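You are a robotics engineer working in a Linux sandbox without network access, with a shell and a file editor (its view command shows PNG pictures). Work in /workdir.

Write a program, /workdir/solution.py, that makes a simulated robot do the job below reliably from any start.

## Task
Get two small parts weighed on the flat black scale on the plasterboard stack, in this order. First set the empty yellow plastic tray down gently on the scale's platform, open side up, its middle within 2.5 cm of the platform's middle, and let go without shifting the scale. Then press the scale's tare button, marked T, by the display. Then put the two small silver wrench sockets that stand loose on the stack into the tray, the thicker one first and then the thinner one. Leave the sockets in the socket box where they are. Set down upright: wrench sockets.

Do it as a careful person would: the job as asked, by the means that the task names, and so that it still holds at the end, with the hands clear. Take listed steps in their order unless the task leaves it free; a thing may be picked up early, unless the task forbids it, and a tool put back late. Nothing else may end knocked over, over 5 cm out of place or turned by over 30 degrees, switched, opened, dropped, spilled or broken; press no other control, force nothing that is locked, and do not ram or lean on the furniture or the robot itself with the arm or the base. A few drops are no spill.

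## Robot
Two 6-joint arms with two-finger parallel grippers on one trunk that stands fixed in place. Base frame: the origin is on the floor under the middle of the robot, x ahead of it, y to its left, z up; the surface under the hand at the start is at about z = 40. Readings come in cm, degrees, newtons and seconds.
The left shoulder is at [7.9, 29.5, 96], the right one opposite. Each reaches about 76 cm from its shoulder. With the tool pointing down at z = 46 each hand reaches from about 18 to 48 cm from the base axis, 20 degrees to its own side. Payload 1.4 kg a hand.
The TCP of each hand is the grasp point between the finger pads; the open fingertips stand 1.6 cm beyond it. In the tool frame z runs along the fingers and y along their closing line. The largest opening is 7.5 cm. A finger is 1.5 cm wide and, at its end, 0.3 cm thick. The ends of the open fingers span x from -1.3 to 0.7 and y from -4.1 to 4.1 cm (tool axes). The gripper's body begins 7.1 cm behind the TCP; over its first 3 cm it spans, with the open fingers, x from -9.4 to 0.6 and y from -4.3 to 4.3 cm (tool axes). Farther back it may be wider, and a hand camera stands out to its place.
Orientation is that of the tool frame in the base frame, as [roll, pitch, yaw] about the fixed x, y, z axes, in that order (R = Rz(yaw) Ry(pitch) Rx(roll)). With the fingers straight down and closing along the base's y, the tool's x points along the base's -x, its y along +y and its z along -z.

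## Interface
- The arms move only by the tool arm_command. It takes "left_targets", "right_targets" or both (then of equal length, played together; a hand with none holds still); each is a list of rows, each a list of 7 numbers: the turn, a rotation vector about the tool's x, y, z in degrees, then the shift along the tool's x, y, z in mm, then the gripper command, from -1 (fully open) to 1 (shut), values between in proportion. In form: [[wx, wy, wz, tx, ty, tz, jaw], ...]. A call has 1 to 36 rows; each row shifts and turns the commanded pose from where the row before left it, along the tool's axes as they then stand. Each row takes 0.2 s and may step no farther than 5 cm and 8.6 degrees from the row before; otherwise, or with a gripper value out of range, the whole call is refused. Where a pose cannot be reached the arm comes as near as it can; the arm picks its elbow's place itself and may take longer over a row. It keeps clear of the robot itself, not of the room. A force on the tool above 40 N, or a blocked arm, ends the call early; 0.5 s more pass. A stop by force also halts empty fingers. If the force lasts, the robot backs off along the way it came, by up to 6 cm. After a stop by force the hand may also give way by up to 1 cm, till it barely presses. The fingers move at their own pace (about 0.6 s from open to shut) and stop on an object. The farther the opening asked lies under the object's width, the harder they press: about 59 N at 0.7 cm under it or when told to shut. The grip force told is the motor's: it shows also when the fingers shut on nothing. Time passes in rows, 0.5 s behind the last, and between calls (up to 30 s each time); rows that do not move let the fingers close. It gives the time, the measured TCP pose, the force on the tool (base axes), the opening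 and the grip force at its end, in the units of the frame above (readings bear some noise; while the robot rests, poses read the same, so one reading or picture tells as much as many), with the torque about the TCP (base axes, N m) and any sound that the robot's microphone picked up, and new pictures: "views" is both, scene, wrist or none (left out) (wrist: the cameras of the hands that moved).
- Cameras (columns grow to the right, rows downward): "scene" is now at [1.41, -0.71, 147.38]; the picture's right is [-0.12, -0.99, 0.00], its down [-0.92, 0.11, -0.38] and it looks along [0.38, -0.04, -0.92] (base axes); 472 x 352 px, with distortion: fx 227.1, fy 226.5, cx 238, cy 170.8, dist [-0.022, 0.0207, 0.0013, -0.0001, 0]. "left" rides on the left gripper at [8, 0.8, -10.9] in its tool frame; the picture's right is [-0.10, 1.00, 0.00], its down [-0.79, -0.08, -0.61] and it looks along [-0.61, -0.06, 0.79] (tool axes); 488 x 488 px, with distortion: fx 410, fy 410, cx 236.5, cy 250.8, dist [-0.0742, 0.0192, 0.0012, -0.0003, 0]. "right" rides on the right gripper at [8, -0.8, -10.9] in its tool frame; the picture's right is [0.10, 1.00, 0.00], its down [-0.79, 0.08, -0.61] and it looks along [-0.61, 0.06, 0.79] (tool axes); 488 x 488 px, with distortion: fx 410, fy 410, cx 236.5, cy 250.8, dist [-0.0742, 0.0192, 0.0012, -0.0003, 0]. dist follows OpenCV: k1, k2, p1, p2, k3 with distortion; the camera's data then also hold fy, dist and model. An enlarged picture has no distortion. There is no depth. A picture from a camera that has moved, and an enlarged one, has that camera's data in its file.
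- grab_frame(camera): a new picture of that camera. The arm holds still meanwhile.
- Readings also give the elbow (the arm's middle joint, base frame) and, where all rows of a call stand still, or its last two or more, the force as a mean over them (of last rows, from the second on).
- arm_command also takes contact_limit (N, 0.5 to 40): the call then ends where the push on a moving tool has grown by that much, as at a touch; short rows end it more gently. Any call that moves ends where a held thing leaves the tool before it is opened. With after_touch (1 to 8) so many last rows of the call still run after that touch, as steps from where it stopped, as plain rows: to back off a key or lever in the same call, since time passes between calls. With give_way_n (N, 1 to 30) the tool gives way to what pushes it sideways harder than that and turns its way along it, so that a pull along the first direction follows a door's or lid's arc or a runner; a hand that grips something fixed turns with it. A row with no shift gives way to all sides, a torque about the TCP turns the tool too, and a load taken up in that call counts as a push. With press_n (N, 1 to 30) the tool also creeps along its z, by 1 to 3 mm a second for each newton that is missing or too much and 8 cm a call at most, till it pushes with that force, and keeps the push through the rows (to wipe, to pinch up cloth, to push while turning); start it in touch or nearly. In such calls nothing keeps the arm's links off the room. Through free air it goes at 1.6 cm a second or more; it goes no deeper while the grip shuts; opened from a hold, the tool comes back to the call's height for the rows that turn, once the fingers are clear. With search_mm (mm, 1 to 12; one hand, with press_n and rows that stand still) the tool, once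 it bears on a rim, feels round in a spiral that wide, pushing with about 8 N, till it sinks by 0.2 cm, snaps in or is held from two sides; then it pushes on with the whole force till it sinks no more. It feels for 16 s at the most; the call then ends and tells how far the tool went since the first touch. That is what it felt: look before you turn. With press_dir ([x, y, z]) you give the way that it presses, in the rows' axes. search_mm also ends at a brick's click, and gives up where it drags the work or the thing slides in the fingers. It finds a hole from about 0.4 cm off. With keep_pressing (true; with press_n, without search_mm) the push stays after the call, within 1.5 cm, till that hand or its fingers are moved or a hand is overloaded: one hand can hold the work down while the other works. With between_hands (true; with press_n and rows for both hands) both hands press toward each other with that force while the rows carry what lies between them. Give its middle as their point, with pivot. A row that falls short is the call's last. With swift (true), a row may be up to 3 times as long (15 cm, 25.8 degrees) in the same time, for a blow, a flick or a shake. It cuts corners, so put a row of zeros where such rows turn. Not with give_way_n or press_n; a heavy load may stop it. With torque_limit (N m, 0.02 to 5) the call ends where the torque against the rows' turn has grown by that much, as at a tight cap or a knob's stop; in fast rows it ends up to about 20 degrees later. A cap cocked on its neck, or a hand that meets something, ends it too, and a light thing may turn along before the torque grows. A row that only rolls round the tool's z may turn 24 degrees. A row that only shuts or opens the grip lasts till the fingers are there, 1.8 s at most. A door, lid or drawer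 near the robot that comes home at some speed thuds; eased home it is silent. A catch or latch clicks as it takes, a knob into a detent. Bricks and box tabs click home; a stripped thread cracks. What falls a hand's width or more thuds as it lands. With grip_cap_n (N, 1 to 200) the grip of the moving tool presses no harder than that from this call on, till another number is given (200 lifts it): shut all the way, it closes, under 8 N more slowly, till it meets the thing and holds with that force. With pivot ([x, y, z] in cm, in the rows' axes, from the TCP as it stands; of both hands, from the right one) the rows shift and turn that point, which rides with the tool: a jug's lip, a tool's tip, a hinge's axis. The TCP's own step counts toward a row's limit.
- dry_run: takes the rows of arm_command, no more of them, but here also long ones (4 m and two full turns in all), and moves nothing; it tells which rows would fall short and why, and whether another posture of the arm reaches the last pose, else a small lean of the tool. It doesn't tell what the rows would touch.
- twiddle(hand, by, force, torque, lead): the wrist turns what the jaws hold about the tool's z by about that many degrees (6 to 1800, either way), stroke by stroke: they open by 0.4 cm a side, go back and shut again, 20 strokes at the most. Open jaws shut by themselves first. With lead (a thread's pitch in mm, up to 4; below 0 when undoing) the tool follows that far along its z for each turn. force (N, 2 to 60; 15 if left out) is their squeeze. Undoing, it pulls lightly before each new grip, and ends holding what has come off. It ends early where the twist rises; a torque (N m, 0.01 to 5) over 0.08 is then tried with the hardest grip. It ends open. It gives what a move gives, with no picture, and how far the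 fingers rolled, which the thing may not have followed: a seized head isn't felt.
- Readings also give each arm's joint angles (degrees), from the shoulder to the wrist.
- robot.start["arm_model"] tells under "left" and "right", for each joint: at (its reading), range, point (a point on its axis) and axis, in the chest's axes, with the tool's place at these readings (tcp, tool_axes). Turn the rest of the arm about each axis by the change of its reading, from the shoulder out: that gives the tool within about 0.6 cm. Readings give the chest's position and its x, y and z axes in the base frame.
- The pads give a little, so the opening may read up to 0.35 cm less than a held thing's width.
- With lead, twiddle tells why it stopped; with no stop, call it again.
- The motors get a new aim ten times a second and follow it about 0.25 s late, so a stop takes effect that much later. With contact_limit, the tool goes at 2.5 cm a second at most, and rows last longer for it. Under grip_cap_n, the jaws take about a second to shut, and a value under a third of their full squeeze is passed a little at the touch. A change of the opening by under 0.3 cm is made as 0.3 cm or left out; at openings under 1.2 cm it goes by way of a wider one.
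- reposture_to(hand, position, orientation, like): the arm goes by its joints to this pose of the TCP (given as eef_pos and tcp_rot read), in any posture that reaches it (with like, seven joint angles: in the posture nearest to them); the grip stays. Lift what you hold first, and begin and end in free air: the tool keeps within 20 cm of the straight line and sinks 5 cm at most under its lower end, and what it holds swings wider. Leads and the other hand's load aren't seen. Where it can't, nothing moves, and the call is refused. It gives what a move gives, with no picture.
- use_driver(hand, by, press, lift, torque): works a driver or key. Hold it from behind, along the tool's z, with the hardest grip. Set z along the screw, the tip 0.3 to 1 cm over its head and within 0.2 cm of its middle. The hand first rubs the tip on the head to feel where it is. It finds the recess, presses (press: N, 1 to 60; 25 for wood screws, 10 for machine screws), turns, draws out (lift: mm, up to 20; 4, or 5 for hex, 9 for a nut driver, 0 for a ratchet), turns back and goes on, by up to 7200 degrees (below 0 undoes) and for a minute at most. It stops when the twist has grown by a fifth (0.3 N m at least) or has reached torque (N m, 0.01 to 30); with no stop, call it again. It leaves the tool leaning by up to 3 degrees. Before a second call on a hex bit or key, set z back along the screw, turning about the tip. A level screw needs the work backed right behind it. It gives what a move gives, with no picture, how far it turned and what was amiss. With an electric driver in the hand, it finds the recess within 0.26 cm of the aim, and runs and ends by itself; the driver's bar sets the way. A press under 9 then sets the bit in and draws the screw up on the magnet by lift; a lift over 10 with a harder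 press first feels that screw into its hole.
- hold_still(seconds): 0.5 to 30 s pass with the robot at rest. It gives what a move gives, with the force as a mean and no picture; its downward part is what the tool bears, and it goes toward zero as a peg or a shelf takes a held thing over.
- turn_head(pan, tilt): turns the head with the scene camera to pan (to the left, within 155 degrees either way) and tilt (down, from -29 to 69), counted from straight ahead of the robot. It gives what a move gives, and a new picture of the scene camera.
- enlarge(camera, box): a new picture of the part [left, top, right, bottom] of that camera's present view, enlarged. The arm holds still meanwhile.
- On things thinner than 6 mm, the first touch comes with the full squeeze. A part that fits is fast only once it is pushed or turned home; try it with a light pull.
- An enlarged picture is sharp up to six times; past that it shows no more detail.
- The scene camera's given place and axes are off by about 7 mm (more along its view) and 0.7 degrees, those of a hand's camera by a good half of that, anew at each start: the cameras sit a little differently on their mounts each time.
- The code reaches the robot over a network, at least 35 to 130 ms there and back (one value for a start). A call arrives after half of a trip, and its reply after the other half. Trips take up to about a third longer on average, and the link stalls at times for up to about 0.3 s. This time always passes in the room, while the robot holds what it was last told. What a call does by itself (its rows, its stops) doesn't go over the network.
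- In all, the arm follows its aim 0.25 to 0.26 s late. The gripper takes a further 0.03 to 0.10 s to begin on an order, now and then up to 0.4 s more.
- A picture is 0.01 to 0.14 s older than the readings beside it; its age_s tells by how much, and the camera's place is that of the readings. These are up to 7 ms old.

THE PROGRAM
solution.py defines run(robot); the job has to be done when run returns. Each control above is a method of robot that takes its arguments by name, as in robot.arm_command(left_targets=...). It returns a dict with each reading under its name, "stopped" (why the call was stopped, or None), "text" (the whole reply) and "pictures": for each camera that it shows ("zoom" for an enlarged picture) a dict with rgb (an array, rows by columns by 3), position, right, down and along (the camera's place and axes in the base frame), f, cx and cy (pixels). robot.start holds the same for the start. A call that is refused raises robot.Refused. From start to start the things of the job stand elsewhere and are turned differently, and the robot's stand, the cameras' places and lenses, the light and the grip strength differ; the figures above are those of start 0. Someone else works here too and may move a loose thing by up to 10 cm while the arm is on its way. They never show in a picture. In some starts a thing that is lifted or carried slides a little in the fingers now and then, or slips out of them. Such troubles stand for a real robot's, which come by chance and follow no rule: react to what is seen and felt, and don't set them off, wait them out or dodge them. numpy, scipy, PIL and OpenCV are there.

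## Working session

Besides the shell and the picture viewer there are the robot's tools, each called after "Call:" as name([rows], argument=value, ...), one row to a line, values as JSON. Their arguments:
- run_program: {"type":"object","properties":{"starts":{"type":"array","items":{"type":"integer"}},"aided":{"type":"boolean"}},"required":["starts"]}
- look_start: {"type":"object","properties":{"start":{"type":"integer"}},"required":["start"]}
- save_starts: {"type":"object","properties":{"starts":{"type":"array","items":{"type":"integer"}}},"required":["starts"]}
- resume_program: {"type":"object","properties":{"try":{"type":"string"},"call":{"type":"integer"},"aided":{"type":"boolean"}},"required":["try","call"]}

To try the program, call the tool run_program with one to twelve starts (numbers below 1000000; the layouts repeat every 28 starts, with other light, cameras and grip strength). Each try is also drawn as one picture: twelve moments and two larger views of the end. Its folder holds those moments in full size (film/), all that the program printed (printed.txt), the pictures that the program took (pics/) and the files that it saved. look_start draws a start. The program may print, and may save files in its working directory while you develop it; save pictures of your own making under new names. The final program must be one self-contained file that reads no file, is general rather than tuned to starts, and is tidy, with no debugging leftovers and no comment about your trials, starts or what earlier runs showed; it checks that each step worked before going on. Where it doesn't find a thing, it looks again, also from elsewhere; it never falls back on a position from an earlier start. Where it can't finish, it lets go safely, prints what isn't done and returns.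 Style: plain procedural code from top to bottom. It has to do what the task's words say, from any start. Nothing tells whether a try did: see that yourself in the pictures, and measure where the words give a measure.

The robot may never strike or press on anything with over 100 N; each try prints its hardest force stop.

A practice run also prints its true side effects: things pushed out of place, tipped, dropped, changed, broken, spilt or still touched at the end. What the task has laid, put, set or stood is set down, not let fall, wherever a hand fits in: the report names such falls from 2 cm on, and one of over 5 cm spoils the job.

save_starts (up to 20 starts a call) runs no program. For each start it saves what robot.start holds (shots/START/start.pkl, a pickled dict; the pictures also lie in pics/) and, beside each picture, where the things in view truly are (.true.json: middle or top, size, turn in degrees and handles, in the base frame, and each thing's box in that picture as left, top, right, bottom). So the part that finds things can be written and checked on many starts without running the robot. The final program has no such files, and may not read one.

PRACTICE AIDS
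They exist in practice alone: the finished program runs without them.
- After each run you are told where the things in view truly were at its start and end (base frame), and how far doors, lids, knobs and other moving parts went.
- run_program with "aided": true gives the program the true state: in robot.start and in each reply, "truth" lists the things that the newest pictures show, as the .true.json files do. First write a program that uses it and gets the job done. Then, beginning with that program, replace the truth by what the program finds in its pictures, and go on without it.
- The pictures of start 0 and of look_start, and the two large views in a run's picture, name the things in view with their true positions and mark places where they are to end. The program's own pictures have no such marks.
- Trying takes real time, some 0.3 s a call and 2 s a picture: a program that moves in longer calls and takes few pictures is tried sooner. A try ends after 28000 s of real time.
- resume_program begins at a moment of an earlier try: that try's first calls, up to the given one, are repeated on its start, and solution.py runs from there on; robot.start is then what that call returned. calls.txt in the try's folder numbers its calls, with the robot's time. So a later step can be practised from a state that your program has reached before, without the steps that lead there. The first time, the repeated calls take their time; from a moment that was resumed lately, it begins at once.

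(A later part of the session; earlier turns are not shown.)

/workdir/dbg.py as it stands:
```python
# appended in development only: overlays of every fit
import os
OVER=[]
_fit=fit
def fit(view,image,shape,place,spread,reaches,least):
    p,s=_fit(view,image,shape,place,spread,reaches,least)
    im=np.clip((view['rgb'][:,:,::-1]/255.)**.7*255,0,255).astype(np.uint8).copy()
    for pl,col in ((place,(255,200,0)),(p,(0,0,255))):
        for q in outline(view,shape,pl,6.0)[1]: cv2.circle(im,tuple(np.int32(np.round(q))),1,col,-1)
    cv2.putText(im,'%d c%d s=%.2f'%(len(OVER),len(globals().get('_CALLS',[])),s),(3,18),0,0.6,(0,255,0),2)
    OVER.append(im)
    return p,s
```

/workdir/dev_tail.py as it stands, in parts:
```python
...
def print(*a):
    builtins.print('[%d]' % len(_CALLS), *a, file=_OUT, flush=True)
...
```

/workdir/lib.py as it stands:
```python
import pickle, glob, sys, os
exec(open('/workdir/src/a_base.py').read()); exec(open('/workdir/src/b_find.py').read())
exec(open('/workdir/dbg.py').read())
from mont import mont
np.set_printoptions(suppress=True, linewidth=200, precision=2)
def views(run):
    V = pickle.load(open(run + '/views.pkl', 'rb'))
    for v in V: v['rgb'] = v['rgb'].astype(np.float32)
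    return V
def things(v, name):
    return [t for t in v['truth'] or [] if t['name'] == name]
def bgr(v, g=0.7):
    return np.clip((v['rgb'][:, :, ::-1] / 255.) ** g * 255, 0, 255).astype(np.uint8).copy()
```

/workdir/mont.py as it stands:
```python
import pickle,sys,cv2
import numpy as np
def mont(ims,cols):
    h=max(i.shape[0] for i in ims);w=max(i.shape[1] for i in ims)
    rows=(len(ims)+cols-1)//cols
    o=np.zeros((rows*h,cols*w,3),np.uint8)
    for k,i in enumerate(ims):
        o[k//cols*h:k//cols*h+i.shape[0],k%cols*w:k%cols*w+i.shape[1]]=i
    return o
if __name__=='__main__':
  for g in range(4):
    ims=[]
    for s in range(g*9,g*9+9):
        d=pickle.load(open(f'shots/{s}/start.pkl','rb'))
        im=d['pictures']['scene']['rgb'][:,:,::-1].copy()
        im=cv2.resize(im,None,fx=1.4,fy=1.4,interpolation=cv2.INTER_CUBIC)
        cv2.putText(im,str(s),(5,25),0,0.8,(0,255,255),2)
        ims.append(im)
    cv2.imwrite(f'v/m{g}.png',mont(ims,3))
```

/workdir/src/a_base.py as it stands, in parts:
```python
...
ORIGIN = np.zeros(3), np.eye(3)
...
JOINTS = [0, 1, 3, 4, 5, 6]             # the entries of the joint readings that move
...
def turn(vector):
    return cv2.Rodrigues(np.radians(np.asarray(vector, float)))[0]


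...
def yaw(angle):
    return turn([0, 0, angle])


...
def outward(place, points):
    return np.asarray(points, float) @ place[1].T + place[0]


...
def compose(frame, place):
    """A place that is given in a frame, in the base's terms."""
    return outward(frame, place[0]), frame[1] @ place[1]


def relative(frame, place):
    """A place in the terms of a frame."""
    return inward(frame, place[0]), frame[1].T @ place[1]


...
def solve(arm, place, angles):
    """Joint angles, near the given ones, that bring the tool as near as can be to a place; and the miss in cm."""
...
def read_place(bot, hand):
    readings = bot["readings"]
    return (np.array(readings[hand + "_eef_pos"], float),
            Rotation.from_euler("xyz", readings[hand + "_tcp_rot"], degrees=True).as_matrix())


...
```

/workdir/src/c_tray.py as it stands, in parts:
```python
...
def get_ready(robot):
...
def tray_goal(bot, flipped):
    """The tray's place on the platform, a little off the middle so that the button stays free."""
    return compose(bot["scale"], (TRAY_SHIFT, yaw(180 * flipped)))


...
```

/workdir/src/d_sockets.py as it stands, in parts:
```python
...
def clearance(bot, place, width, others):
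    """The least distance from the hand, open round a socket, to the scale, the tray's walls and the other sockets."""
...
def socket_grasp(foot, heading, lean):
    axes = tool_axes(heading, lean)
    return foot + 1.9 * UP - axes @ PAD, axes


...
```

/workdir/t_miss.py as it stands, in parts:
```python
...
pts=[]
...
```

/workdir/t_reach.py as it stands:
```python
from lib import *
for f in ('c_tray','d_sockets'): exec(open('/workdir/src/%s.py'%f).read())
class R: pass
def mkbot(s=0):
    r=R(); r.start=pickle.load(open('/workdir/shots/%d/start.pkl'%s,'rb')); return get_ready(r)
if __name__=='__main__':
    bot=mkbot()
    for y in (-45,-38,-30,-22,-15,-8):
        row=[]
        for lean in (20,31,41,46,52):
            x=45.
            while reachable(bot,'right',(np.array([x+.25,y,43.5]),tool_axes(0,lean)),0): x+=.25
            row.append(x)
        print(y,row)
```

```bash
cd /workdir && cat > t_rows.py <<'E'
from lib import *
for f in ('c_tray','d_sockets'): exec(open('/workdir/src/%s.py'%f).read())
M,st=pickle.load(open(sys.argv[1]+'/moves.pkl','rb')); hand=sys.argv[2]; calls=[int(c) for c in sys.argv[3:]]
st['pictures']=pickle.load(open('/workdir/shots/0/start.pkl','rb'))['pictures']
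class R: start=st
bot=get_ready(R); arm=bot[hand]
free=dict(arm,high=arm['high']+[0,9,0,0,0,0],low=arm['low']-[0,0,12,0,0,0])
prev=None
for m in M:
    if m['hand']!=hand: continue
    if m['call'] in calls:
        bot['readings']=prev['read']; cmd=read_place(bot,hand); ang=np.array(prev['read'][hand+'_joint angles'])[JOINTS]
        print('call',m['call'],'from',cmd[0],ang)
        for r in m['rows']:
            cmd=compose(cmd,(np.array(r[3:6])/10,turn(r[:3]))); ang,miss=solve(free,cmd,ang)
            print('   ',cmd[0],ang,round(miss,2))
        print('  read',m['read'][hand+'_eef_pos'],np.array(m['read'][hand+'_joint angles'])[JOINTS])
    prev=m
E
python t_rows.py runs/028_start130 left 68 69 92 93
```

```text
call 68 from [50.    7.06 49.56] [ 28.9 100.   48.4  13.6 100.8  26.5]
    [49.94  7.13 49.52] [ 28.93  99.96  48.47  13.81 100.83  26.06] 0.0
    [49.93  7.12 49.45] [ 28.93 100.15  48.24  13.83 100.84  26.05] 0.0
    [49.93  7.12 49.33] [ 28.95 100.47  47.87  13.87 100.85  26.04] 0.0
    [49.93  7.11 49.16] [ 28.96 100.91  47.34  13.93 100.86  26.02] 0.0
    [49.92  7.1  48.95] [ 28.98 101.47  46.66  14.02 100.87  25.99] 0.0
    [49.92  7.09 48.7 ] [ 29.   102.13  45.84  14.14 100.89  25.96] 0.0
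    [49.91  7.07 48.41] [ 29.03 102.91  44.87  14.29 100.91  25.92] 0.0
    [49.91  7.06 48.1 ] [ 29.06 103.78  43.76  14.48 100.93  25.88] 0.0
    [49.9   7.04 47.77] [ 29.09 104.74  42.51  14.72 100.96  25.84] 0.01
    [49.9   7.03 47.43] [ 29.12 105.77  41.13  15.02 100.98  25.8 ] 0.01
    [49.89  7.01 47.08] [ 29.15 106.87  39.62  15.37 101.    25.75] 0.01
    [49.88  7.   46.73] [ 29.18 108.02  38.01  15.77 101.03  25.71] 0.01
    [49.88  6.98 46.38] [ 29.21 109.34  36.01  16.42 101.05  25.67] 0.0
    [49.88  6.96 46.05] [ 29.24 110.5   34.32  16.88 101.07  25.62] 0.01
    [49.87  6.95 45.74] [ 29.27 111.82  32.26  17.59 101.1   25.58] 0.0
    [49.87  6.93 45.46] [ 29.3  113.05  30.31  18.26 101.12  25.55] 0.0
    [49.86  6.92 45.21] [ 29.32 114.25  28.38  18.96 101.13  25.52] 0.0
    [49.85  6.91 45.  ] [ 29.34 115.2   26.87  19.46 101.15  25.49] 0.01
    [48.67  7.57 44.04] [ 29.35 116.29  26.93  20.23 101.16  25.46] 0.0
    [50.89  6.14 45.85] [ 29.36 114.21  27.    18.25 100.64  25.43] 0.0
    [48.1   7.85 43.68] [ 29.37 116.7   26.93  20.88 101.18  25.82] 0.0
    [51.05  6.46 45.77] [ 28.97 114.31  27.06  17.99 100.64  25.41] 0.01
  read [49.85, 6.87, 44.5] [ 29.4 119.4  19.3  22.8 101.3  26. ]
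call 69 from [49.85  6.87 44.5 ] [ 29.4 119.4  19.3  22.8 101.3  26. ]
    [51.33  6.02 45.33] [ 29.43 118.2   20.21  19.81 101.35  25.95] 0.0
    [48.9   7.18 43.37] [ 29.66 121.51  17.78  23.06 101.46  26.28] 0.01
    [50.97  6.05 44.86] [ 29.58 119.14  19.48  19.78 101.29  25.92] 0.0
    [50.59  6.23 44.48] [ 29.6  118.76  21.26  18.74 101.25  25.95] 0.0
    [50.45  6.32 44.31] [ 29.59 118.25  22.82  17.67 101.22  25.88] 0.01
    [50.4   6.35 44.25] [ 29.58 117.97  23.64  17.1  101.2   25.86] 0.0
  read [51.26, 6.12, 44.99] [ 29.4 116.   26.3  14.9 101.4  25.8]
call 92 from [50.42  1.06 48.98] [ 37.  103.3  46.2   3.  109.9  30. ]
    [50.32  1.13 48.91] [ 36.99 103.54  45.66   3.77 109.94  29.93] 0.0
    [50.34  1.12 48.81] [ 37.   103.91  45.1    3.97 109.97  29.95] 0.0
    [50.36  1.1  48.64] [ 37.01 104.51  44.17   4.3  110.02  29.98] 0.0
    [50.39  1.08 48.41] [ 37.03 105.36  42.86   4.77 110.09  30.02] 0.01
    [50.44  1.05 48.12] [ 37.05 106.44  41.17   5.4  110.17  30.06] 0.01
    [50.49  1.   47.79] [ 37.08 107.9   38.75   6.39 110.27  30.12] 0.0
    [50.54  0.96 47.43] [ 37.11 109.54  36.03   7.49 110.37  30.18] 0.0
    [50.6   0.92 47.04] [ 37.14 111.5   32.71   8.87 110.48  30.25] 0.0
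    [50.66  0.87 46.64] [ 37.17 113.86  28.57  10.67 110.6   30.31] 0.0
    [49.1   2.06 44.86] [ 37.2  116.67  26.53  12.87 110.71  30.35] 0.01
    [51.81  0.33 47.24] [ 36.79 114.48  26.37   9.82 110.16  29.87] 0.0
    [49.66  1.81 45.78] [ 37.01 114.74  28.21  12.74 110.55  30.12] 0.01
    [47.41  3.36 44.55] [ 37.24 114.69  30.67  15.4  110.91  30.42] 0.01
    [49.56  1.89 45.84] [ 37.02 113.17  31.7   10.5  110.59  30.08] 0.0
    [51.61  0.49 47.36] [ 36.81 111.25  33.56   5.18 110.22  29.8 ] 0.0
    [48.86  2.42 45.97] [ 37.05 111.09  35.53  10.54 110.68  30.1 ] 0.01
    [46.    4.44 45.  ] [ 37.3  110.66  37.99  15.73 111.08  30.49] 0.01
    [48.36  2.79 45.7 ] [ 37.01 109.7   39.64   7.83 110.51  30.01] 0.0
    [50.63  1.19 46.76] [ 36.73 108.74  41.31  -0.05 109.86  29.63] 0.0
    [50.61  1.21 46.65] [ 36.72 108.86  41.5   -0.57 109.81  29.6 ] 0.0
    [50.6   1.22 46.58] [ 36.71 108.91  41.65  -0.91 109.78  29.58] 0.0
    [50.59  1.23 46.56] [ 36.71 108.92  41.7   -1.03 109.77  29.57] 0.0
  read [49.55, 1.87, 45.44] [ 37.1 110.4  41.2  -0.1 110.8  30.2]
call 93 from [49.55  1.87 45.44] [ 37.1 110.4  41.2  -0.1 110.8  30.2]
    [49.44  1.65 45.43] [ 37.49 110.66  40.6    0.22 111.25  30.59] 0.0
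    [49.49  1.6  45.31] [ 37.51 111.35  39.28   0.92 111.28  30.62] 0.01
    [49.56  1.52 45.11] [ 37.54 112.65  36.75   2.3  111.34  30.68] 0.0
    [49.66  1.42 44.86] [ 37.58 114.44  33.28   4.15 111.4   30.75] 0.0
    [49.76  1.31 44.58] [ 37.62 116.87  28.52   6.65 111.47  30.82] 0.0
    [50.26  1.21 44.84] [ 37.21 116.19  29.69   4.88 110.82  30.31] 0.01
    [50.25  1.19 44.7 ] [ 37.19 116.23  30.23   3.85 110.65  30.23] 0.0
    [50.24  1.18 44.58] [ 37.17 116.24  30.71   2.98 110.51  30.15] 0.0
    [50.22  1.17 44.5 ] [ 37.16 116.25  31.07   2.33 110.4   30.09] 0.0
    [50.22  1.16 44.44] [ 37.15 116.25  31.3    1.92 110.32  30.06] 0.0
    [50.21  1.16 44.43] [ 37.14 116.25  31.38   1.78 110.3   30.05] 0.0
  read [50.98, 0.55, 45.3] [ 37.1 115.   32.2   0.7 110.   29.7]
```

```bash
cd /workdir && cat > t_spare.py <<'E'
from t_reach import *
bot=mkbot()
def spare(place,err=ORIGIN):
    p=compose(place,relative(err,ORIGIN))
    lo,hi=-4,8
    for _ in range(8):
        m=(lo+hi)/2
        away=p[0]-bot['left']['shoulder']
        ok=solve(bot['left'],(p[0]+m*away/np.linalg.norm(away),p[1]),bot['left']['at'])[1]<0.05
        lo,hi=(m,hi) if ok else (lo,m)
    return lo
bot['scale']=np.array([54.1,3.2,41.8]),yaw(2); bot['tray']=tray_goal(bot,False)
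first=outward(bot['tray'],[-3.5,5.5,0.4])
for s,others in (([-3.5,5.5,.4],[]),([-4,6,.4],[]),([-3.5,1,.4],[first]),([-4,1.5,.4],[first]),([-3,1,.4],[first]),([0.5,6,.4],[first])):
    spot=outward(bot['tray'],s); print(s)
    for lean in (18,24,30,36,42,48):
        print('  ',lean,['%5.1f/%4.1f'%(spare(socket_grasp(spot,h,lean)),clearance(bot,socket_grasp(spot,h,lean),2.3,others)) for h in (0,-15,-30,-45,-60,-90)])
E
python t_spare.py; grep -h "on tray" runs/02[0368]_*/out.txt | wc -l
```

```text
[-3.5, 5.5, 0.4]
   18 [' -0.3/ 1.3', ' -0.1/ 0.9', ' -0.0/ 0.4', ' -0.2/ 0.1', ' -0.4/-0.0', ' -1.6/ 0.4']
   24 ['  1.3/ 1.3', '  1.6/ 0.7', '  1.7/ 0.2', '  1.6/-0.1', '  1.1/-0.1', ' -0.8/ 0.4']
   30 ['  2.4/ 1.1', '  2.8/ 0.5', '  2.9/ 0.0', '  2.8/-0.1', '  2.2/-0.1', ' -0.2/ 0.4']
   36 ['  3.1/ 0.8', '  3.6/ 0.3', '  3.7/-0.1', '  3.5/-0.1', '  2.9/-0.1', '  0.1/ 0.4']
   42 ['  3.4/ 0.5', '  3.8/ 0.2', '  3.9/-0.1', '  3.7/-0.1', '  3.1/-0.1', '  0.1/ 0.4']
   48 ['  3.2/ 0.1', '  3.5/ 0.1', '  3.6/-0.1', '  3.5/-0.0', '  2.9/-0.1', ' -0.1/ 0.1']
[-4, 6, 0.4]
   18 ['  0.3/ 0.8', '  0.5/ 0.4', '  0.6/-0.1', '  0.5/-0.1', '  0.2/-0.1', ' -1.0/-0.1']
   24 ['  1.8/ 0.8', '  2.1/ 0.2', '  2.2/-0.1', '  2.0/-0.1', '  1.6/-0.1', ' -0.2/-0.1']
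   30 ['  2.9/ 0.7', '  3.3/ 0.0', '  3.4/-0.1', '  3.2/-0.1', '  2.7/-0.1', '  0.4/-0.1']
   36 ['  3.5/ 0.5', '  4.0/-0.1', '  4.1/-0.1', '  3.9/-0.1', '  3.3/-0.1', '  0.6/-0.1']
   42 ['  3.8/ 0.3', '  4.2/-0.0', '  4.3/-0.1', '  4.1/-0.1', '  3.5/-0.1', '  0.5/-0.1']
   48 ['  3.5/ 0.2', '  3.8/-0.1', '  3.9/-0.0', '  3.7/-0.1', '  3.3/-0.1', '  0.3/-0.1']
[-3.5, 1, 0.4]
   18 [' -2.5/ 0.9', ' -2.2/ 0.6', ' -2.1/ 0.4', ' -2.2/ 0.1', ' -2.4/-0.0', ' -3.5/ 0.4']
   24 [' -0.9/ 1.0', ' -0.3/ 0.6', ' -0.2/ 0.2', ' -0.2/-0.1', ' -0.7/-0.1', ' -2.5/ 0.4']
   30 ['  0.5/ 1.1', '  1.1/ 0.5', '  1.3/ 0.0', '  1.2/-0.1', '  0.6/-0.1', ' -1.8/ 0.4']
   36 ['  1.3/ 0.8', '  2.0/ 0.3', '  2.2/-0.1', '  2.0/-0.1', '  1.5/-0.1', ' -1.2/ 0.4']
   42 ['  1.7/ 0.5', '  2.4/ 0.2', '  2.6/-0.1', '  2.5/-0.1', '  2.0/-0.1', ' -1.0/ 0.4']
   48 ['  1.7/ 0.1', '  2.3/ 0.1', '  2.5/-0.1', '  2.3/-0.0', '  1.9/-0.1', ' -1.0/ 0.1']
[-4, 1.5, 0.4]
   18 [' -1.9/ 0.8', ' -1.6/ 0.3', ' -1.5/-0.1', ' -1.6/-0.1', ' -1.8/-0.1', ' -2.9/-0.1']
   24 [' -0.2/ 0.8', '  0.3/ 0.2', '  0.5/-0.1', '  0.4/-0.1', ' -0.1/-0.1', ' -1.9/-0.1']
   30 ['  1.0/ 0.7', '  1.6/ 0.0', '  1.8/-0.1', '  1.7/-0.1', '  1.2/-0.1', ' -1.1/-0.1']
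   36 ['  1.8/ 0.5', '  2.4/-0.1', '  2.7/-0.1', '  2.5/-0.1', '  2.0/-0.1', ' -0.6/-0.1']
   42 ['  2.1/ 0.3', '  2.8/-0.0', '  3.0/-0.1', '  2.9/-0.1', '  2.4/-0.1', ' -0.5/-0.1']
   48 ['  2.0/ 0.2', '  2.6/-0.1', '  2.8/-0.1', '  2.7/-0.2', '  2.2/-0.1', ' -0.6/-0.1']
[-3, 1, 0.4]
   18 [' -2.9/ 0.8', ' -2.6/ 0.5', ' -2.5/ 0.6', ' -2.5/ 0.6', ' -2.8/ 0.5', ' -3.9/ 0.9']
   24 [' -1.2/ 0.8', ' -0.7/ 0.5', ' -0.5/ 0.5', ' -0.6/ 0.4', ' -1.0/ 0.4', ' -2.9/ 0.9']
   30 ['  0.2/ 0.8', '  0.7/ 0.4', '  1.0/ 0.5', '  0.8/ 0.3', '  0.3/ 0.3', ' -2.1/ 0.9']
   36 ['  1.0/ 0.8', '  1.7/ 0.3', '  1.9/ 0.3', '  1.8/ 0.2', '  1.2/ 0.2', ' -1.6/ 0.8']
   42 ['  1.4/ 0.5', '  2.1/ 0.3', '  2.4/ 0.1', '  2.2/ 0.1', '  1.7/ 0.1', ' -1.3/ 0.5']
   48 ['  1.4/ 0.1', '  2.0/ 0.2', '  2.2/ 0.0', '  2.1/-0.0', '  1.6/ 0.1', ' -1.4/ 0.1']
[0.5, 6, 0.4]
   18 [' -3.2/ 0.8', ' -2.9/ 0.5', ' -2.9/ 0.5', ' -3.1/ 0.2', ' -3.4/ 0.2', ' -4.0/ 0.7']
   24 [' -1.4/ 0.8', ' -1.0/ 0.5', ' -0.9/ 0.4', ' -1.2/ 0.1', ' -1.8/ 0.1', ' -3.9/ 0.6']
   30 ['  0.1/ 0.8', '  0.5/ 0.4', '  0.6/ 0.3', '  0.3/ 0.1', ' -0.4/ 0.1', ' -3.4/ 0.6']
   36 ['  1.0/ 0.8', '  1.5/ 0.4', '  1.6/ 0.2', '  1.2/ 0.0', '  0.5/ 0.0', ' -3.1/ 0.6']
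   42 ['  1.5/ 0.5', '  2.0/ 0.3', '  2.0/ 0.1', '  1.7/-0.1', '  0.9/ 0.0', ' -2.9/ 0.5']
   48 ['  1.5/ 0.1', '  1.9/ 0.3', '  2.0/-0.1', '  1.7/-0.2', '  1.0/-0.0', ' -3.0/ 0.1']
275
```

```bash
cd /workdir && cat > t_dither.py <<'E'
import glob,pickle,sys,numpy as np
for d in sorted(glob.glob('runs/0[12]*_start*/moves.pkl')):
    M,_=pickle.load(open(d,'rb'))
    for m in M:
        r=np.array(m['rows'])[:,3:6]
        if len(r)<4: continue
        dots=(r[2:]*r[1:-1]).sum(1)
        if (dots<-25).any(): print(d[5:-10],m['call'],m['hand'],round(float(np.sqrt(-dots.min())),1),m['read'][m['hand']+'_joint angles'],m['read']['stopped'])
E
python t_dither.py; python t_miss.py 02 2>/dev/null | head -0; cat t_miss.py | head -20
```

```text
016_start17 25 right 7.9 [8.1, 92.1, 0.0, 82.0, -12.4, 92.9, 3.8] None
018_start41 113 left 7.0 [34.4, 111.5, 0.0, 36.8, 13.4, 90.4, 5.4] None
028_start122 94 left 6.9 [37.5, 116.5, 0.0, 31.6, 3.1, 114.2, 34.0] None
028_start130 68 left 38.9 [29.4, 119.4, 0.0, 19.3, 22.8, 101.3, 26.0] None
028_start130 69 left 30.4 [29.4, 116.0, 0.0, 26.3, 14.9, 101.4, 25.8] None
028_start130 92 left 34.2 [37.1, 110.4, 0.0, 41.2, -0.1, 110.8, 30.2] None
import pickle,glob,re,sys,numpy as np
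np.set_printoptions(suppress=True,linewidth=200,precision=1)
pts=[]
for d in sorted(glob.glob('runs/0*_start*')):
    try: M,S=pickle.load(open(d+'/moves.pkl','rb')); L=open(d+'/out.txt').read().split('\n')
    except Exception: continue
    if int(d[5:8])<int(sys.argv[1]): continue
    miss={}
    for i,l in enumerate(L):
        m=re.match(r'   \.(\d+) ',l)
        if m and 'miss' in L[i+1]: miss[int(m.group(1))]=np.array([float(x) for x in L[i+1].split('[')[1].strip('] ').split()])
    for m in M:
        h=m['hand']; a=m['read'].get(h+'_joint angles')
        if a is None or m['call'] not in miss: continue
        F=np.array(m['read'][h+'_force']); e=miss[m['call']]
        pts.append([h=='left',*a,np.linalg.norm(e),np.linalg.norm(F)])
        if np.linalg.norm(e)>1.8: print(d[5:],m['call'],h[0],a,'miss',e,'F',F,m['read'][h+'_elbow'],[l[-14:] for l in m['read']['text'].split('\n') if 'allow' in l and h in l])
pickle.dump(np.array(pts),open('pts.pkl','wb'))
P=np.array(pts)
for left in (0,1):
```

```bash
cd /workdir && python t_miss.py 18 | grep start | cut -c1-220
```

```text
018_start15 51 l [26.8, 96.7, 0.0, 79.2, -18.3, 85.9, 31.7] miss [-1.2  0.6 -1.6] F [ 2.  -1.1 -3.8] [31.2, 17.3, 92.91] ['[150.0, -80.0]']
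018_start21 49 l [12.2, 95.0, 0.0, 86.6, -19.8, 81.2, 19.0] miss [-1.7  0.3 -1.5] F [ 1.3  0.3 -4.2] [33.67, 24.0, 93.71] ['140.0, -100.0]']
018_start25 62 l [18.1, 96.4, 0.0, 81.1, -16.2, 81.7, 20.9] miss [-1.2  0.5 -1.4] F [ 3.  -1.5 -5.1] [32.79, 21.2, 93.11] ['140.0, -100.0]']
018_start41 60 l [18.5, 96.7, 0.0, 79.2, -13.6, 82.6, 24.0] miss [-1.2  0.3 -1.5] F [ 2.1 -0.4 -5.7] [32.8, 21.0, 92.89] ['[150.0, -90.0]']
018_start43 51 l [25.9, 96.9, 0.0, 78.5, -17.6, 84.5, 30.7] miss [-1.2  0.7 -1.6] F [ 1.6 -2.4 -5.1] [31.39, 17.71, 92.79] ['[150.0, -90.0]']
019_start46 49 l [16.6, 102.3, 0.0, 62.8, -4.1, 84.5, 20.1] miss [-1.2  0.4 -1.5] F [ 3.5 -1.8 -5. ] [32.61, 21.99, 90.42] ['140.0, -100.0]']
019_start49 49 l [10.9, 94.7, 0.0, 86.5, -20.2, 80.2, 17.0] miss [-1.3  0.4 -1.3] F [ 1.7 -1.6 -4.3] [33.84, 24.59, 93.8] ['140.0, -100.0]']
019_start50 50 l [17.8, 98.2, 0.0, 74.4, -7.2, 84.1, 24.8] miss [-1.2  0.4 -1.4] F [ 2.5 -0.1 -5.6] [32.81, 21.41, 92.2] ['[150.0, -90.0]']
019_start52 74 l [16.8, 101.2, 0.0, 66.3, -8.6, 85.1, 22.1] miss [-1.6  0.5 -1.6] F [ 2.  -0.7 -5.2] [32.69, 22.01, 90.9] ['[140.0, -90.0]']
019_start53 53 l [18.0, 96.4, 0.0, 80.4, -15.2, 81.7, 22.5] miss [-1.3  0.5 -1.4] F [ 4.2 -1.3 -6.9] [32.91, 21.3, 93.1] ['[140.0, -90.0]']
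019_start53 107 l [35.4, 115.7, 0.0, 19.7, 23.7, 90.5, 4.8] miss [ 1.7 -1.2  1.9] F [-5.   3.2  9.8] [27.04, 15.01, 84.6] ['120.0, -110.0]']
019_start53 111 l [35.5, 115.6, 0.0, 19.1, 24.0, 90.8, 5.1] miss [ 1.3 -0.9  1.9] F [0.5 0.8 5.1] [27.01, 15.0, 84.62] ['120.0, -110.0]']
019_start53 113 l [35.1, 100.1, 0.0, 50.8, 12.2, 90.2, 4.4] miss [-1.4  1.  -1.6] F [ 6.  -4.8 -8.8] [28.9, 13.91, 91.41] ['120.0, -110.0]']
019_start66 49 l [19.1, 99.6, 0.0, 74.6, -20.5, 90.9, 25.9] miss [-1.4  0.4 -1.6] F [ 3.5 -2.1 -7.4] [32.5, 20.81, 91.6] ['[150.0, -90.0]']
020_start46 49 l [16.9, 102.3, 0.0, 63.3, -4.9, 85.3, 20.7] miss [-1.4  0.4 -1.6] F [ 2.7 -1.4 -4.4] [32.6, 21.88, 90.4] ['140.0, -100.0]']
020_start52 31 r [28.3, 109.4, 0.0, 44.4, -4.6, 106.8, 22.3] miss [2.  1.1 1.5] F [-3.1 -2.2  3.7] [29.7, -17.22, 87.2] ['[90.0, -140.0]']
020_start52 33 r [27.2, 116.8, 0.0, 30.4, 1.7, 103.6, 20.9] miss [-1.6 -1.   1.4] F [ 5.4  3.2 -4.7] [28.7, -18.28, 84.1] [' [90.0, -10.0]']
020_start52 76 l [16.9, 101.3, 0.0, 65.8, -9.0, 85.2, 21.3] miss [-1.1  0.3 -1.5] F [ 3.5 -2.3 -7.1] [32.7, 21.91, 90.82] ['140.0, -100.0]']
020_start54 49 l [18.3, 95.6, 0.0, 83.5, -19.0, 82.4, 25.7] miss [-1.5  0.5 -1.5] F [ 1.2 -0.6 -4.4] [32.8, 21.11, 93.4] ['[150.0, -90.0]']
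020_start55 55 l [17.8, 98.0, 0.0, 75.9, -9.3, 82.5, 23.9] miss [-1.4  0.5 -1.4] F [ 2.  -0.8 -5.3] [32.8, 21.4, 92.29] ['[150.0, -90.0]']
023_start15 77 l [17.7, 111.5, 0.0, 32.0, 4.2, 81.6, -10.5] miss [ 4.7 -1.6  5.1] F [-20.3   7.8  26.7] [31.3, 21.89, 86.31] ['[110.0, -10.0]']
023_start15 82 l [17.7, 113.0, 0.0, 43.5, -8.0, 81.6, -10.4] miss [ -4.9   1.4 -10.8] F [ 2.2  0.  -3.4] [31.1, 22.0, 85.71] ['110.0, -130.0]']
023_start20 27 r [16.0, 96.5, 0.0, 85.0, -29.7, 95.6, 14.3] miss [1.6 0.3 0.7] F [ 1.7 -0.3 -1.8] [33.11, -22.2, 93.0] ['100.0, -140.0]']
023_start46 21 r [16.7, 94.7, 0.0, 98.2, -42.4, 95.3, 12.4] miss [1.7 0.3 0.8] F [ 0.2 -0.9  2. ] [33.1, -21.89, 93.88] ['110.0, -140.0]']
023_start66 21 r [3.4, 95.1, 0.0, 88.2, -32.3, 88.0, 2.7] miss [2.  0.1 1.1] F [ 2.  -1.  -2.8] [34.22, -28.29, 93.7] ['120.0, -120.0]']
028_start116 88 l [28.4, 75.4, 0.0, 142.4, -60.3, 100.3, 34.4] miss [2.6 0.3 0.8] F [ 1.7 -0.3  2.1] [30.18, 16.91, 102.59] ['f: [30.0, 0.0]']
028_start122 48 l [18.8, 99.4, 0.0, 74.4, -20.7, 90.5, 26.5] miss [-1.4  0.4 -1.4] F [-0.3  0.6 -0.4] [32.48, 21.01, 91.7] ['[150.0, -90.0]']
028_start130 48 l [17.3, 101.9, 0.0, 63.5, -4.3, 85.5, 21.0] miss [-1.2  0.3 -1.4] F [ 3.6 -1.6 -6.5] [32.61, 21.72, 90.61] ['140.0, -100.0]']
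028_start130 69 l [29.4, 116.0, 0.0, 26.3, 14.9, 101.4, 25.8] miss [ 2.2 -1.2  1.3] F [-4.4  1.6  2.1] [28.39, 17.39, 84.41] [' [10.0, -90.0]']
028_start130 92 l [37.1, 110.4, 0.0, 41.2, -0.1, 110.8, 30.2] miss [-1.6  1.4  1. ] F [ 0.5  0.  -2.3] [27.28, 13.9, 86.8] [' [40.0, -90.0]']
028_start130 93 l [37.1, 115.0, 0.0, 32.2, 0.7, 110.0, 29.7] miss [ 0.6 -0.4  1.8] F [-2.2  0.8  2.8] [26.71, 14.41, 84.81] [' [10.0, -90.0]']
```

```bash
cd /workdir && grep -n -B12 -A22 '^   \.77 ' runs/023_start15/out.txt | cut -c1-250; python t_rows.py runs/023_start15 left 77 | tail -22; grep -n -B14 -A10 'down' runs/026_start80/out.txt | head -50 | cut -c1-220
```

```text
122-   .71 105.7 l 4  [48.05, 16.4, 54.9] F [0.2, -0.9, 1.9] w 3.8 0.1  
123-        miss [ 0.13  0.09 -0.07] [-0.2 -0.2  0.4]
124-[72] socket support 0.84 0.82 [ 2.5 -1.4  0. ]
125-[72] socket [ 2.24 -0.34  0.18] ('err', [0.38, 1.18, 0.21], [-2.8, 3.2, 0.3]) off [-5.55  2.41 12.15]
126-   .73 109.7 l 16  [53.52, 14.04, 48.69] F [-4.9, 2.4, 5.0] w 3.8 0.1  
127-        miss [-0.05  0.03 -0.09] [0.  0.1 0.4]
128-[74] socket support 0.88 0.91 [ 1.5 -2.6  0. ]
129-[74] socket [-0.25 -0.6  -0.17] ('err', [0.37, 1.81, -0.0], [-2.8, 3.2, 0.3]) off [0.21 0.62 6.08]
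130-   .75 111.7 l 6  [53.36, 13.37, 45.51] F [-7.7, 3.4, 6.6] w 3.8 0.0  
131-        miss [ 0.04 -0.05 -0.11] [ 0.2 -0.1 -0. ]
132-[76] socket support 0.73 0.81 [ 2.1 -1.4  0. ]
133-[76] socket [-0.01 -0.18 -0.12] ('err', [0.39, 1.96, -0.16], [-2.8, 3.2, 0.3]) off [0.04 0.13 3.01]
134:   .77 115.5 l 15  [57.98, 11.66, 47.62] F [-20.3, 7.8, 26.7] w 3.8 0.0  
135-        miss [ 4.67 -1.58  5.13] [-1.2 -6.   0.4]
136-[78] socket support 0.97 0.94 [-2.1 -1.8  0. ]
137-[78] at socket [ 0.27 -0.23 -0.74] [ 4.67 -1.58  5.13]
138-   .79 117.1 l 2 {'grip_cap_n': 200} [58.01, 11.65, 47.62] F [-14.3, 4.8, 22.0] w 0.0 45.8  
139-   .80 119.8 l 2  [58.4, 11.77, 48.21] F [-1.2, 0.2, 1.1] w 0.4 0.0  ['left hand out of reach, approached as far as the arm can: row 1 (row 1: the arm is stretched; short by 0.0 cm and 6.0 degrees)']
140-   .81 121.0 l 2  [58.38, 11.73, 48.21] F [-3.7, 1.7, 2.4] w 1.1 0.0  
141-   .82 122.5 l 19  [53.49, 13.09, 42.91] F [2.2, 0.0, -3.4] w 1.1 0.0 stopped in row 3 (left hand): the force on the tool passed its limit at 40 N (the readings are from after the stop); the commanded pose is now the measured one ['stops so far: 
142-        miss [ -4.89   1.36 -10.81] [ 0.4  0.9 -0. ]
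143-   .83 126.3 l 16  [51.46, 14.3, 57.22] F [2.1, -1.1, -3.6] w 1.1 0.0  ['stops so far: 1, the hardest at 40 N']
144-        miss [0.12 0.06 0.09] [0.1 0.4 0.1]
145-   .84 129.5 l 13  [30.39, 42.98, 72.27] F [2.1, -0.1, -4.0] w 1.1 0.1  ['stops so far: 1, the hardest at 40 N']
146-        miss [-0.02 -0.05  0.3 ] [ 0.2 -0.1 -0.1]
147-[85] tray in scale [-0.02 -1.32  0.  ] -0.1 ['TRUE', ([49.2, -3.2, 44.0], -179.0, [41.8, 46.3])]
148-[87] hole [42.8 17.4 40. ] 1.54 0.79
149-[87] hole [53.2 15.5 40. ] 1.79 0.75
150-[87] socket plan 1.2 0.4 left 30 -15 [-4.   5.5  0.4] 0
151-   .88 134.6 l 15  [51.18, 16.3, 57.06] F [-5.3, 2.4, 3.8] w 3.8 0.1  ['stops so far: 1, the hardest at 40 N']
152-        miss [-0.18  0.25  0.06] [-0.   0.2 -0.1]
153-   .89 136.0 l 4  [49.29, 16.61, 54.81] F [1.0, 0.8, 1.1] w 3.8 0.1  ['stops so far: 1, the hardest at 40 N']
154-        miss [ 0.32 -0.08  0.04] [0. 0. 0.]
155-[90] socket support 0.89 0.85 [-1.3 -0.8  0. ]
156-[90] socket [ 0.07 -2.38  0.18] ('err', [0.71, 2.28, -0.04], [0.0, 0.0, 0.0]) off [-3.53  3.32 12.31]
call 77 from [53.36 13.37 45.51] [ 17.4 107.2  46.5   0.2  81.4 -10.9]
    [53.31 13.38 45.31] [ 17.43 107.68  45.84   0.41  81.36 -10.84] 0.0
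    [53.31 13.38 45.21] [ 17.43 107.98  45.4    0.54  81.37 -10.83] 0.0
    [53.31 13.37 45.06] [ 17.45 108.47  44.71   0.74  81.38 -10.82] 0.0
    [53.3  13.36 44.85] [ 17.47 109.14  43.75   1.02  81.41 -10.81] 0.0
    [53.3  13.35 44.59] [ 17.49 109.97  42.54   1.4   81.44 -10.79] 0.0
    [53.29 13.34 44.31] [ 17.51 110.95  41.1    1.86  81.47 -10.77] 0.01
    [53.28 13.33 44.  ] [ 17.54 112.04  39.46   2.41  81.51 -10.75] 0.01
    [53.28 13.31 43.69] [ 17.57 113.21  37.65   3.04  81.54 -10.72] 0.01
    [53.28 13.29 43.37] [ 17.6  114.58  35.42   3.93  81.58 -10.7 ] 0.0
    [53.27 13.28 43.09] [ 17.62 115.84  33.37   4.71  81.61 -10.68] 0.0
    [53.27 13.27 42.83] [ 17.64 117.06  31.36   5.51  81.64 -10.66] 0.0
    [53.44 13.2  42.72] [ 17.67 117.62  30.68   4.98  81.68 -10.63] 0.0
    [53.67 13.12 42.96] [ 17.69 116.93  31.66   4.21  81.73 -10.6 ] 0.0
    [53.64 13.13 42.89] [ 17.7  116.93  31.94   3.81  81.76 -10.58] 0.0
    [53.62 13.13 42.87] [ 17.71 116.92  32.04   3.67  81.77 -10.57] 0.0
  read [57.98, 11.66, 47.62] [ 17.7 111.5  32.    4.2  81.6 -10.5]
64-[42] tray support [0.75 0.75 0.75 0.75]
65-[42] tray [-0.78 -0.32  2.35] [ 0.   0.5 -0. ] 0.26 ['TRUE', ([52.9, 1.3, 46.1], -178.0, [43.5, 48.7])]
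66-   .43 68.6 r 10  [50.74, -8.97, 43.94] F [5.7, 3.3, -6.4] w 0.26 53.3  
67-        miss [-0.77 -0.65 -0.78] [ 1.2  1.4 -0.4]
68-[44] tray support [0.17 0.38 0.73 0.49]
69-[44] tray support [0.19 0.5  0.5  0.5 ]
70-[44] tray [2.62 0.79 0.59] [-0.3  1.4 -0.7] 0.26 ['TRUE', ([55.3, 2.3, 46.6], -179.0, [44.1, 49.2])]
71-   .45 71.8 r 12  [49.27, -9.44, 44.12] F [-7.1, -4.4, 5.3] w 0.26 53.2  
72-        miss [0.41 0.12 0.28] [ 0.3 -1.1  0.5]
73-[46] tray support [0.18 0.57 0.74 0.46]
74-[46] tray support [0.16 0.74 0.74 0.74]
75-[46] tray [-2.08 -1.3   0.89] [-1.1 -1.1 -0.5] 0.26 ['TRUE', ([51.7, 0.5, 44.5], -179.0, [42.1, 46.9])]
76-   .47 76.9 r 21  [51.08, -8.62, 42.93] F [4.1, 2.3, -6.2] w 0.26 53.1  
77-        miss [-0.4  -0.44 -0.2 ] [-0.2 -0.9 -0. ]
78:[48] down ['TRUE', ([52.9, 1.4, 44.7], -178.0, [42.3, 47.1])]
79-   .49 78.1 r 2  [51.56, -8.38, 43.31] F [-4.0, -3.0, 2.9] w 0.7 0.2  
80-   .50 79.3 r 2  [52.13, -8.04, 43.72] F [2.5, 2.3, -3.2] w 2.3 0.0  
81-   .51 84.3 r 22  [51.84, -8.07, 48.84] F [2.9, 1.2, -4.4] w 2.3 0.0  
82-        miss [-0.28 -0.03 -0.38] [-0.   0.2 -0.2]
83-   .52 86.7 r 9  [49.26, -7.95, 55.06] F [6.0, 2.2, -6.6] w 2.3 0.1  
84-        miss [0.17 0.13 0.08] [-0.6 -0.2  0.1]
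85-   .53 90.3 r 15  [28.72, -43.72, 70.51] F [-0.4, 2.1, -2.0] w 2.3 0.0  
86-        miss [0.01 0.23 0.07] [-0.1 -0.6  0. ]
87-[54] tray in scale [-2.06 -1.73  0.  ] 1.0 ['TRUE', ([52.1, 1.3, 44.0], -177.0, [41.8, 46.3])]
88-[54] spare 2.6 left 0 4.0 26
--
117-[69] tray support [0.78 0.78 0.78 0.78]
118-[69] tray [-0.24  0.03  2.35] [ 0.1  0.5 -0.6] 0.26 ['TRUE', ([53.3, 1.7, 46.3], -180.0, [44.0, 48.7])]
119-   .70 110.5 l 4  [49.95, 11.15, 45.86] F [-6.8, 4.3, 7.1] w 0.26 53.5  
120-        miss [ 0.02 -0.14  0.01] [-0.2  0.2  0.6]
121-[71] tray support [0.75 0.49 0.75 0.49]
122-[71] tray support [0.77 0.77 0.77 0.77]
123-[71] tray [ 0.75 -0.3   1.43] [ 0.4  0.2 -0.3] 0.26 ['TRUE', ([54.2, 1.5, 45.4], -179.0, [43.0, 47.8])]
124-   .72 111.8 l 2  [49.86, 11.22, 45.03] F [-0.7, 0.4, 0.9] w 0.26 53.3  
125-        miss [ 0.11  0.06 -0.01] [-0.1 -0.2  0.1]
126-[73] tray support [0.76 0.46 0.76 0.44]
127-[73] tray support [0.75 0.75 0.75 0.75]
128-[73] tray [ 0.71 -0.16  0.63] [ 0.5 -0.2  0.3] 0.26 ['TRUE', ([54.2, 1.5, 44.7], -179.0, [42.4, 47.0])]
129-   .74 113.6 l 5  [49.38, 11.45, 44.39] F [-1.2, -0.1, 1.8] w 0.26 52.7  
130-        miss [0.17 0.03 0.06] [-0.1  0.1 -0.3]
131:[75] down ['TRUE', ([53.6, 1.6, 44.1], -179.0, [41.8, 46.5])]
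132-   .76 114.8 l 2  [49.62, 11.28, 44.47] F [-1.2, 0.3, 0.4] w 0.7 0.1  
133-   .77 116.0 l 2  [49.61, 11.25, 44.47] F [1.0, -1.3, -0.3] w 2.3 0.0  
134-   .78 119.4 l 14  [49.78, 11.06, 50.09] F [4.1, -2.2, -4.0] w 2.3 0.0  
135-        miss [ 0.15 -0.18  0.15] [ 0.8 -0.9 -0.2]
136-   .79 121.4 l 7  [47.62, 11.25, 56.08] F [3.2, -1.0, -3.6] w 2.3 0.0  
137-        miss [0.1  0.08 0.13] [ 0.3  0.1 -0.1]
138-   .80 125.0 l 15  [28.79, 45.93, 71.36] F [-1.1, -0.2, -2.6] w 2.3 0.1  
139-        miss [-0.05 -0.31 -0.08] [ 0.4 -0.7 -0.1]
140-[81] tray in scale [-0.66 -1.56  0.  ] -0.1 ['TRUE', ([53.6, 1.5, 44.0], -179.0, [41.8, 46.3])]
```

```bash
cd /workdir && python t_miss.py 0 | grep -v start | cut -c1-220; python - <<'E'
import pickle,numpy as np
np.set_printoptions(suppress=True,linewidth=200,precision=1)
P=pickle.load(open('/workdir/pts.pkl','rb'))
Q=P[P[:,2]>110]
print(Q[np.argsort(Q[:,1])][:,[0,1,2,4,5,6,8,9]])
E
```

```text
right -30 155 [41.4 43.3 43.3 45.4 80.8]
right -25 20 [84.9 85.3 89.5 90.  99.7]
right -20 82 [106.6 106.8 107.4 109.5 111.4]
right -15 129 [111.9 112.  112.7 113.2 115.9]
right -10 90 [110.1 110.4 110.6 110.8 111. ]
right -5 87 [104.7 105.1 106.7 106.7 110.6]
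right 0 109 [110.8 111.1 113.9 116.4 117. ]
right 5 28 [94.9 95.7 96.3 96.3 96.4]
right 10 31 [ 97.4  99.  103.1 104.8 106.3]
right 15 99 [96.4 96.5 96.7 96.9 99.6]
right 20 34 [103.6 103.8 103.9 104.  104.2]
right 25 185 [113.2 116.3 116.8 117.4 119. ]
right 30 182 [104.3 105.1 111.1 115.4 116.5]
right 35 42 [109.9 109.9 110.  110.4 110.6]
right 40 16 [100.9 101.6 101.6 102.7 104.7]
right 45 2 [75.1 75.1]
left -30 282 [41.4 41.4 81.1 92.2 93.7]
left -25 24 [40.9 40.9 41.  42.4 42.6]
left -20 10 [ 94.   94.   94.1 100.  100.3]
left -15 4 [66.  67.4 73.1 73.8]
left -10 1 [102.2]
left -5 66 [101.8 104.4 104.5 107.2 108.3]
left 0 103 [106.9 107.  107.2 107.3 107.3]
left 5 92 [105.1 105.2 110.7 112.5 112.6]
left 10 240 [111.9 112.  112.1 112.2 112.2]
left 15 721 [111.4 111.5 111.5 111.6 113. ]
left 20 264 [110.7 110.8 110.9 111.  112. ]
left 25 159 [110.1 111.1 112.2 116.  119.4]
left 30 259 [114.8 115.  115.8 116.2 117.6]
left 35 234 [117.5 117.6 117.7 118.4 118.7]
left 40 96 [107.  107.3 107.7 111.5 113.3]
left 45 4 [73.4 73.6 74.2 74.3]
[[  0.  -16.9 111.4  46.3  -6.5  80.9   0.2  10.1]
 [  0.  -13.3 112.7  42.    2.5  84.2   0.2  13. ]
 [  0.  -12.9 115.9  35.8   0.4  83.7   0.8   2.9]
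 [  0.  -12.8 113.2  46.6  -6.6  83.9   0.9   4.3]
 [  0.  -10.8 110.3  54.5 -20.6  80.8   0.2   8.2]
 [  0.  -10.4 111.9  46.7 -10.1  81.2   0.3   1.5]
 [  0.  -10.3 111.3  46.9  -8.   80.9   0.2  10. ]
 [  0.  -10.2 111.3  46.8  -8.1  81.1   0.2  13.8]
 [  0.  -10.1 112.   46.5  -9.7  81.3   0.2  12.8]
 [  0.   -8.  111.   54.  -24.1  83.6   0.2   6.9]
 [  0.   -6.9 110.8  54.7 -24.7  85.    0.3   7.4]
 [  0.   -6.  110.6  52.9 -17.7  83.9   0.2   8. ]
 [  0.   -5.7 110.1  52.  -15.4  84.9   0.1   8.8]
 [  0.   -5.3 110.4  51.2 -14.8  86.6   0.1  13.8]
 [  0.   -0.7 110.6  48.9  -7.4  90.1   0.1   7.1]
 [  0.    0.2 117.   39.  -12.3  88.4   0.1   9.6]
 [  0.    1.4 113.9  41.   -6.1  88.2   0.1   9.7]
 [  0.    1.8 116.4  34.6  -2.5  89.    0.1   8.4]
 [  0.    2.3 111.1  48.2  -7.9  89.7   0.3   0.9]
 [  0.    2.5 110.8  48.8  -8.7  90.2   0.2   8.1]
 [  1.    8.3 110.7  52.3 -15.8  83.8   0.2  12.2]
 [  1.    9.4 112.5  49.7 -12.   86.8   0.1   4.7]
 [  1.    9.6 112.6  43.7  -3.4  91.    0.2  13.5]
 [  1.   11.4 112.2  56.4 -23.3  96.6   0.4   9.8]
 [  1.   11.5 111.7  56.2 -22.6  96.3   0.1   7.3]
 [  1.   11.9 112.1  56.1 -22.4  97.3   0.4   6.5]
 [  1.   12.  112.2  55.1 -22.   97.8   0.2   9.9]
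 [  1.   12.7 111.9  46.3  -3.   87.3   0.2  11.3]
 [  1.   12.8 112.   45.3  -2.1  87.4   0.1   3.3]
 [  1.   13.7 111.2  48.6  -3.4  93.8   1.1   6.4]
 [  1.   14.3 110.6  60.  -26.5  92.4   0.1   5.5]
 [  1.   15.8 111.3  50.8 -10.1 100.5   0.1   6.1]
 [  1.   15.9 111.4  50.6 -10.4 100.9   0.2   7.2]
 [  1.   16.  111.5  50.9 -10.6 100.7   0.1  11.5]
 [  1.   16.  111.4  50.7 -10.  100.8   0.1   1.4]
 [  1.   16.5 110.8  57.6 -22.8 102.3   0.2   6.5]
 [  1.   17.7 111.5  32.    4.2  81.6   7.1  34.4]
 [  1.   17.7 113.   43.5  -8.   81.6  11.9   4. ]
 [  1.   19.2 111.6  49.6 -15.2  89.7   0.1   8.9]
 [  1.   19.3 110.4  57.2 -27.4  90.4   0.1   9. ]
 [  1.   19.8 110.9  49.3 -10.   92.6   0.1   7.8]
 [  1.   20.9 112.   48.  -12.6  98.7   0.2   8.5]
 [  1.   21.8 110.7  56.4 -25.  101.3   0.4  10.9]
 [  1.   21.8 110.8  56.5 -26.2 101.3   0.1   6. ]
 [  1.   23.1 110.9  40.9  -0.2 100.9   0.2  14. ]
 [  1.   23.1 111.   42.2  -2.2 100.7   0.3   0.6]
 [  1.   24.7 110.2  44.3  -2.2 102.6   0.1   7.8]
 [  1.   27.1 112.2  44.8 -11.7  96.3   0.3   2.1]
 [  0.   27.2 116.8  30.4   1.7 103.6   2.3   7.8]
 [  1.   27.4 111.1  44.9 -10.6  96.3   0.3   8.2]
 [  0.   27.7 119.   26.   11.5 102.7   0.6   7.8]
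 [  0.   27.7 116.3  28.4  14.8 103.3   1.3   9.2]
 [  0.   27.7 117.4  27.6  11.1 105.5   1.6   0.8]
 [  0.   28.5 113.   40.2  -0.8 105.8   0.4   2.5]
 [  0.   28.6 113.2  38.2   2.3 106.    0.4   1.4]
 [  1.   29.4 116.   26.3  14.9 101.4   2.8   5.1]
 [  1.   29.4 119.4  19.3  22.8 101.3   0.1   6.5]
 [  1.   29.8 110.1  46.5  -3.9 102.6   0.2   6.4]
 [  1.   30.3 111.5  37.7   6.1 107.1   0.3  13. ]
 [  1.   30.4 111.   46.5  -8.6 105.8   0.5   6. ]
 [  1.   30.4 111.2  41.5   1.9 107.    0.1   2.1]
 [  1.   30.8 111.6  40.9   1.2 107.7   0.    6.4]
 [  1.   31.  115.   33.6  -2.9  93.6   0.2  12.6]
 [  1.   31.1 111.9  45.2  -7.2 107.8   0.4   7.8]
 [  1.   31.3 114.8  37.   -6.4  93.7   0.2  12. ]
 [  1.   31.5 110.5  47.8  -7.7 107.2   0.2   0.7]
 [  1.   31.5 110.1  49.7  -9.4 107.2   0.1   2.8]
 [  1.   31.7 110.9  41.4   2.4 108.8   0.5   4.7]
 [  1.   32.4 117.6  27.7   1.4  99.5   0.2   2. ]
 [  0.   33.1 111.1  35.6   5.1 104.9   0.3  12. ]
 [  0.   33.2 116.5  26.5   9.1 104.3   0.2  11.7]
 [  0.   33.3 115.4  30.7   5.4 104.4   0.2   7. ]
 [  1.   33.9 110.7  35.5  15.4  89.7   0.1   9.3]
 [  1.   34.1 115.8  27.4  18.7  90.8   0.1   3.2]
 [  1.   34.3 116.2  23.4  22.9  90.7   0.3  10.3]
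 [  1.   34.4 111.5  36.8  13.4  90.4   0.2   5.3]
 [  1.   35.  116.   31.2   2.3 108.1   0.6   8.2]
 [  1.   35.2 116.5  24.2  21.1  89.9   1.7   7.2]
 [  1.   35.3 115.   36.9  -2.6 108.4   0.4   0.9]
 [  1.   35.3 117.5  27.4   5.2 112.6   0.7   5.9]
 [  1.   35.4 115.7  19.7  23.7  90.5   2.8  11.5]
 [  0.   35.5 110.6  40.4   1.5 106.3   0.3  14. ]
 [  1.   35.5 118.7  26.    8.5 109.3   1.1   3.9]
 [  1.   35.5 115.6  19.1  24.   90.8   2.5   5.2]
 [  1.   35.6 117.1  30.9   1.6 109.4   0.9   1.2]
 [  1.   35.7 117.6  27.6   5.1 109.4   0.4   1.9]
 [  0.   35.7 110.4  44.4  -5.3 109.2   0.7   1.8]
 [  1.   35.7 117.5  28.3   4.2 112.7   0.5   0.7]
 [  1.   35.8 117.5  28.8   4.4 109.4   1.    2.6]
 [  1.   36.  116.4  31.5   1.2 109.1   0.2   4. ]
 [  1.   36.1 116.4  33.3  -1.3 109.7   0.9   7.1]
 [  1.   36.1 116.5  30.1   5.9 109.5   0.1   3.1]
 [  1.   36.2 116.7  31.4  -1.5 105.8   0.4  11.6]
 [  1.   36.2 116.9  28.3   2.2 105.7   0.1   6.4]
 [  1.   36.2 116.5  33.4   1.5 110.2   0.4   4.4]
 [  1.   36.3 118.4  27.1   6.8 110.2   1.    8.5]
 [  1.   36.3 110.2  43.5  -6.6  99.    0.3   9.9]
 [  1.   36.5 110.2  39.6  13.  104.6   0.2   9.6]
 [  1.   36.6 111.1  40.8  10.2 105.4   0.2   2.1]
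 [  1.   36.6 117.7  28.3   3.9 110.4   1.5   2.4]
 [  1.   36.9 117.   29.    4.3 111.    0.3   3.3]
 [  1.   37.1 110.4  41.2  -0.1 110.8   2.4   2.4]
 [  1.   37.1 115.   32.2   0.7 110.    1.9   3.6]
 [  1.   37.2 110.4  43.2   8.8 106.    0.1   2.9]
 [  1.   37.4 116.4  28.5   6.4 113.7   0.1   4.3]
 [  1.   37.4 116.9  31.6   1.5 111.4   0.6   2.8]
 [  1.   37.5 116.5  31.6   3.1 114.2   0.2   1.9]
 [  1.   37.9 110.3  38.6  15.6 100.4   0.3   2.7]
 [  1.   38.3 116.7  31.3  -2.3 101.6   0.2  12.3]
 [  1.   38.5 113.9  34.6  -2.9 101.4   0.2  12.8]
 [  1.   39.4 111.4  38.1   7.1 110.2   0.1   9.4]
 [  1.   42.8 111.5  34.2   7.1  99.9   0.2  13.2]
 [  1.   43.  113.3  34.3   5.6 100.1   0.2   1.5]]
```

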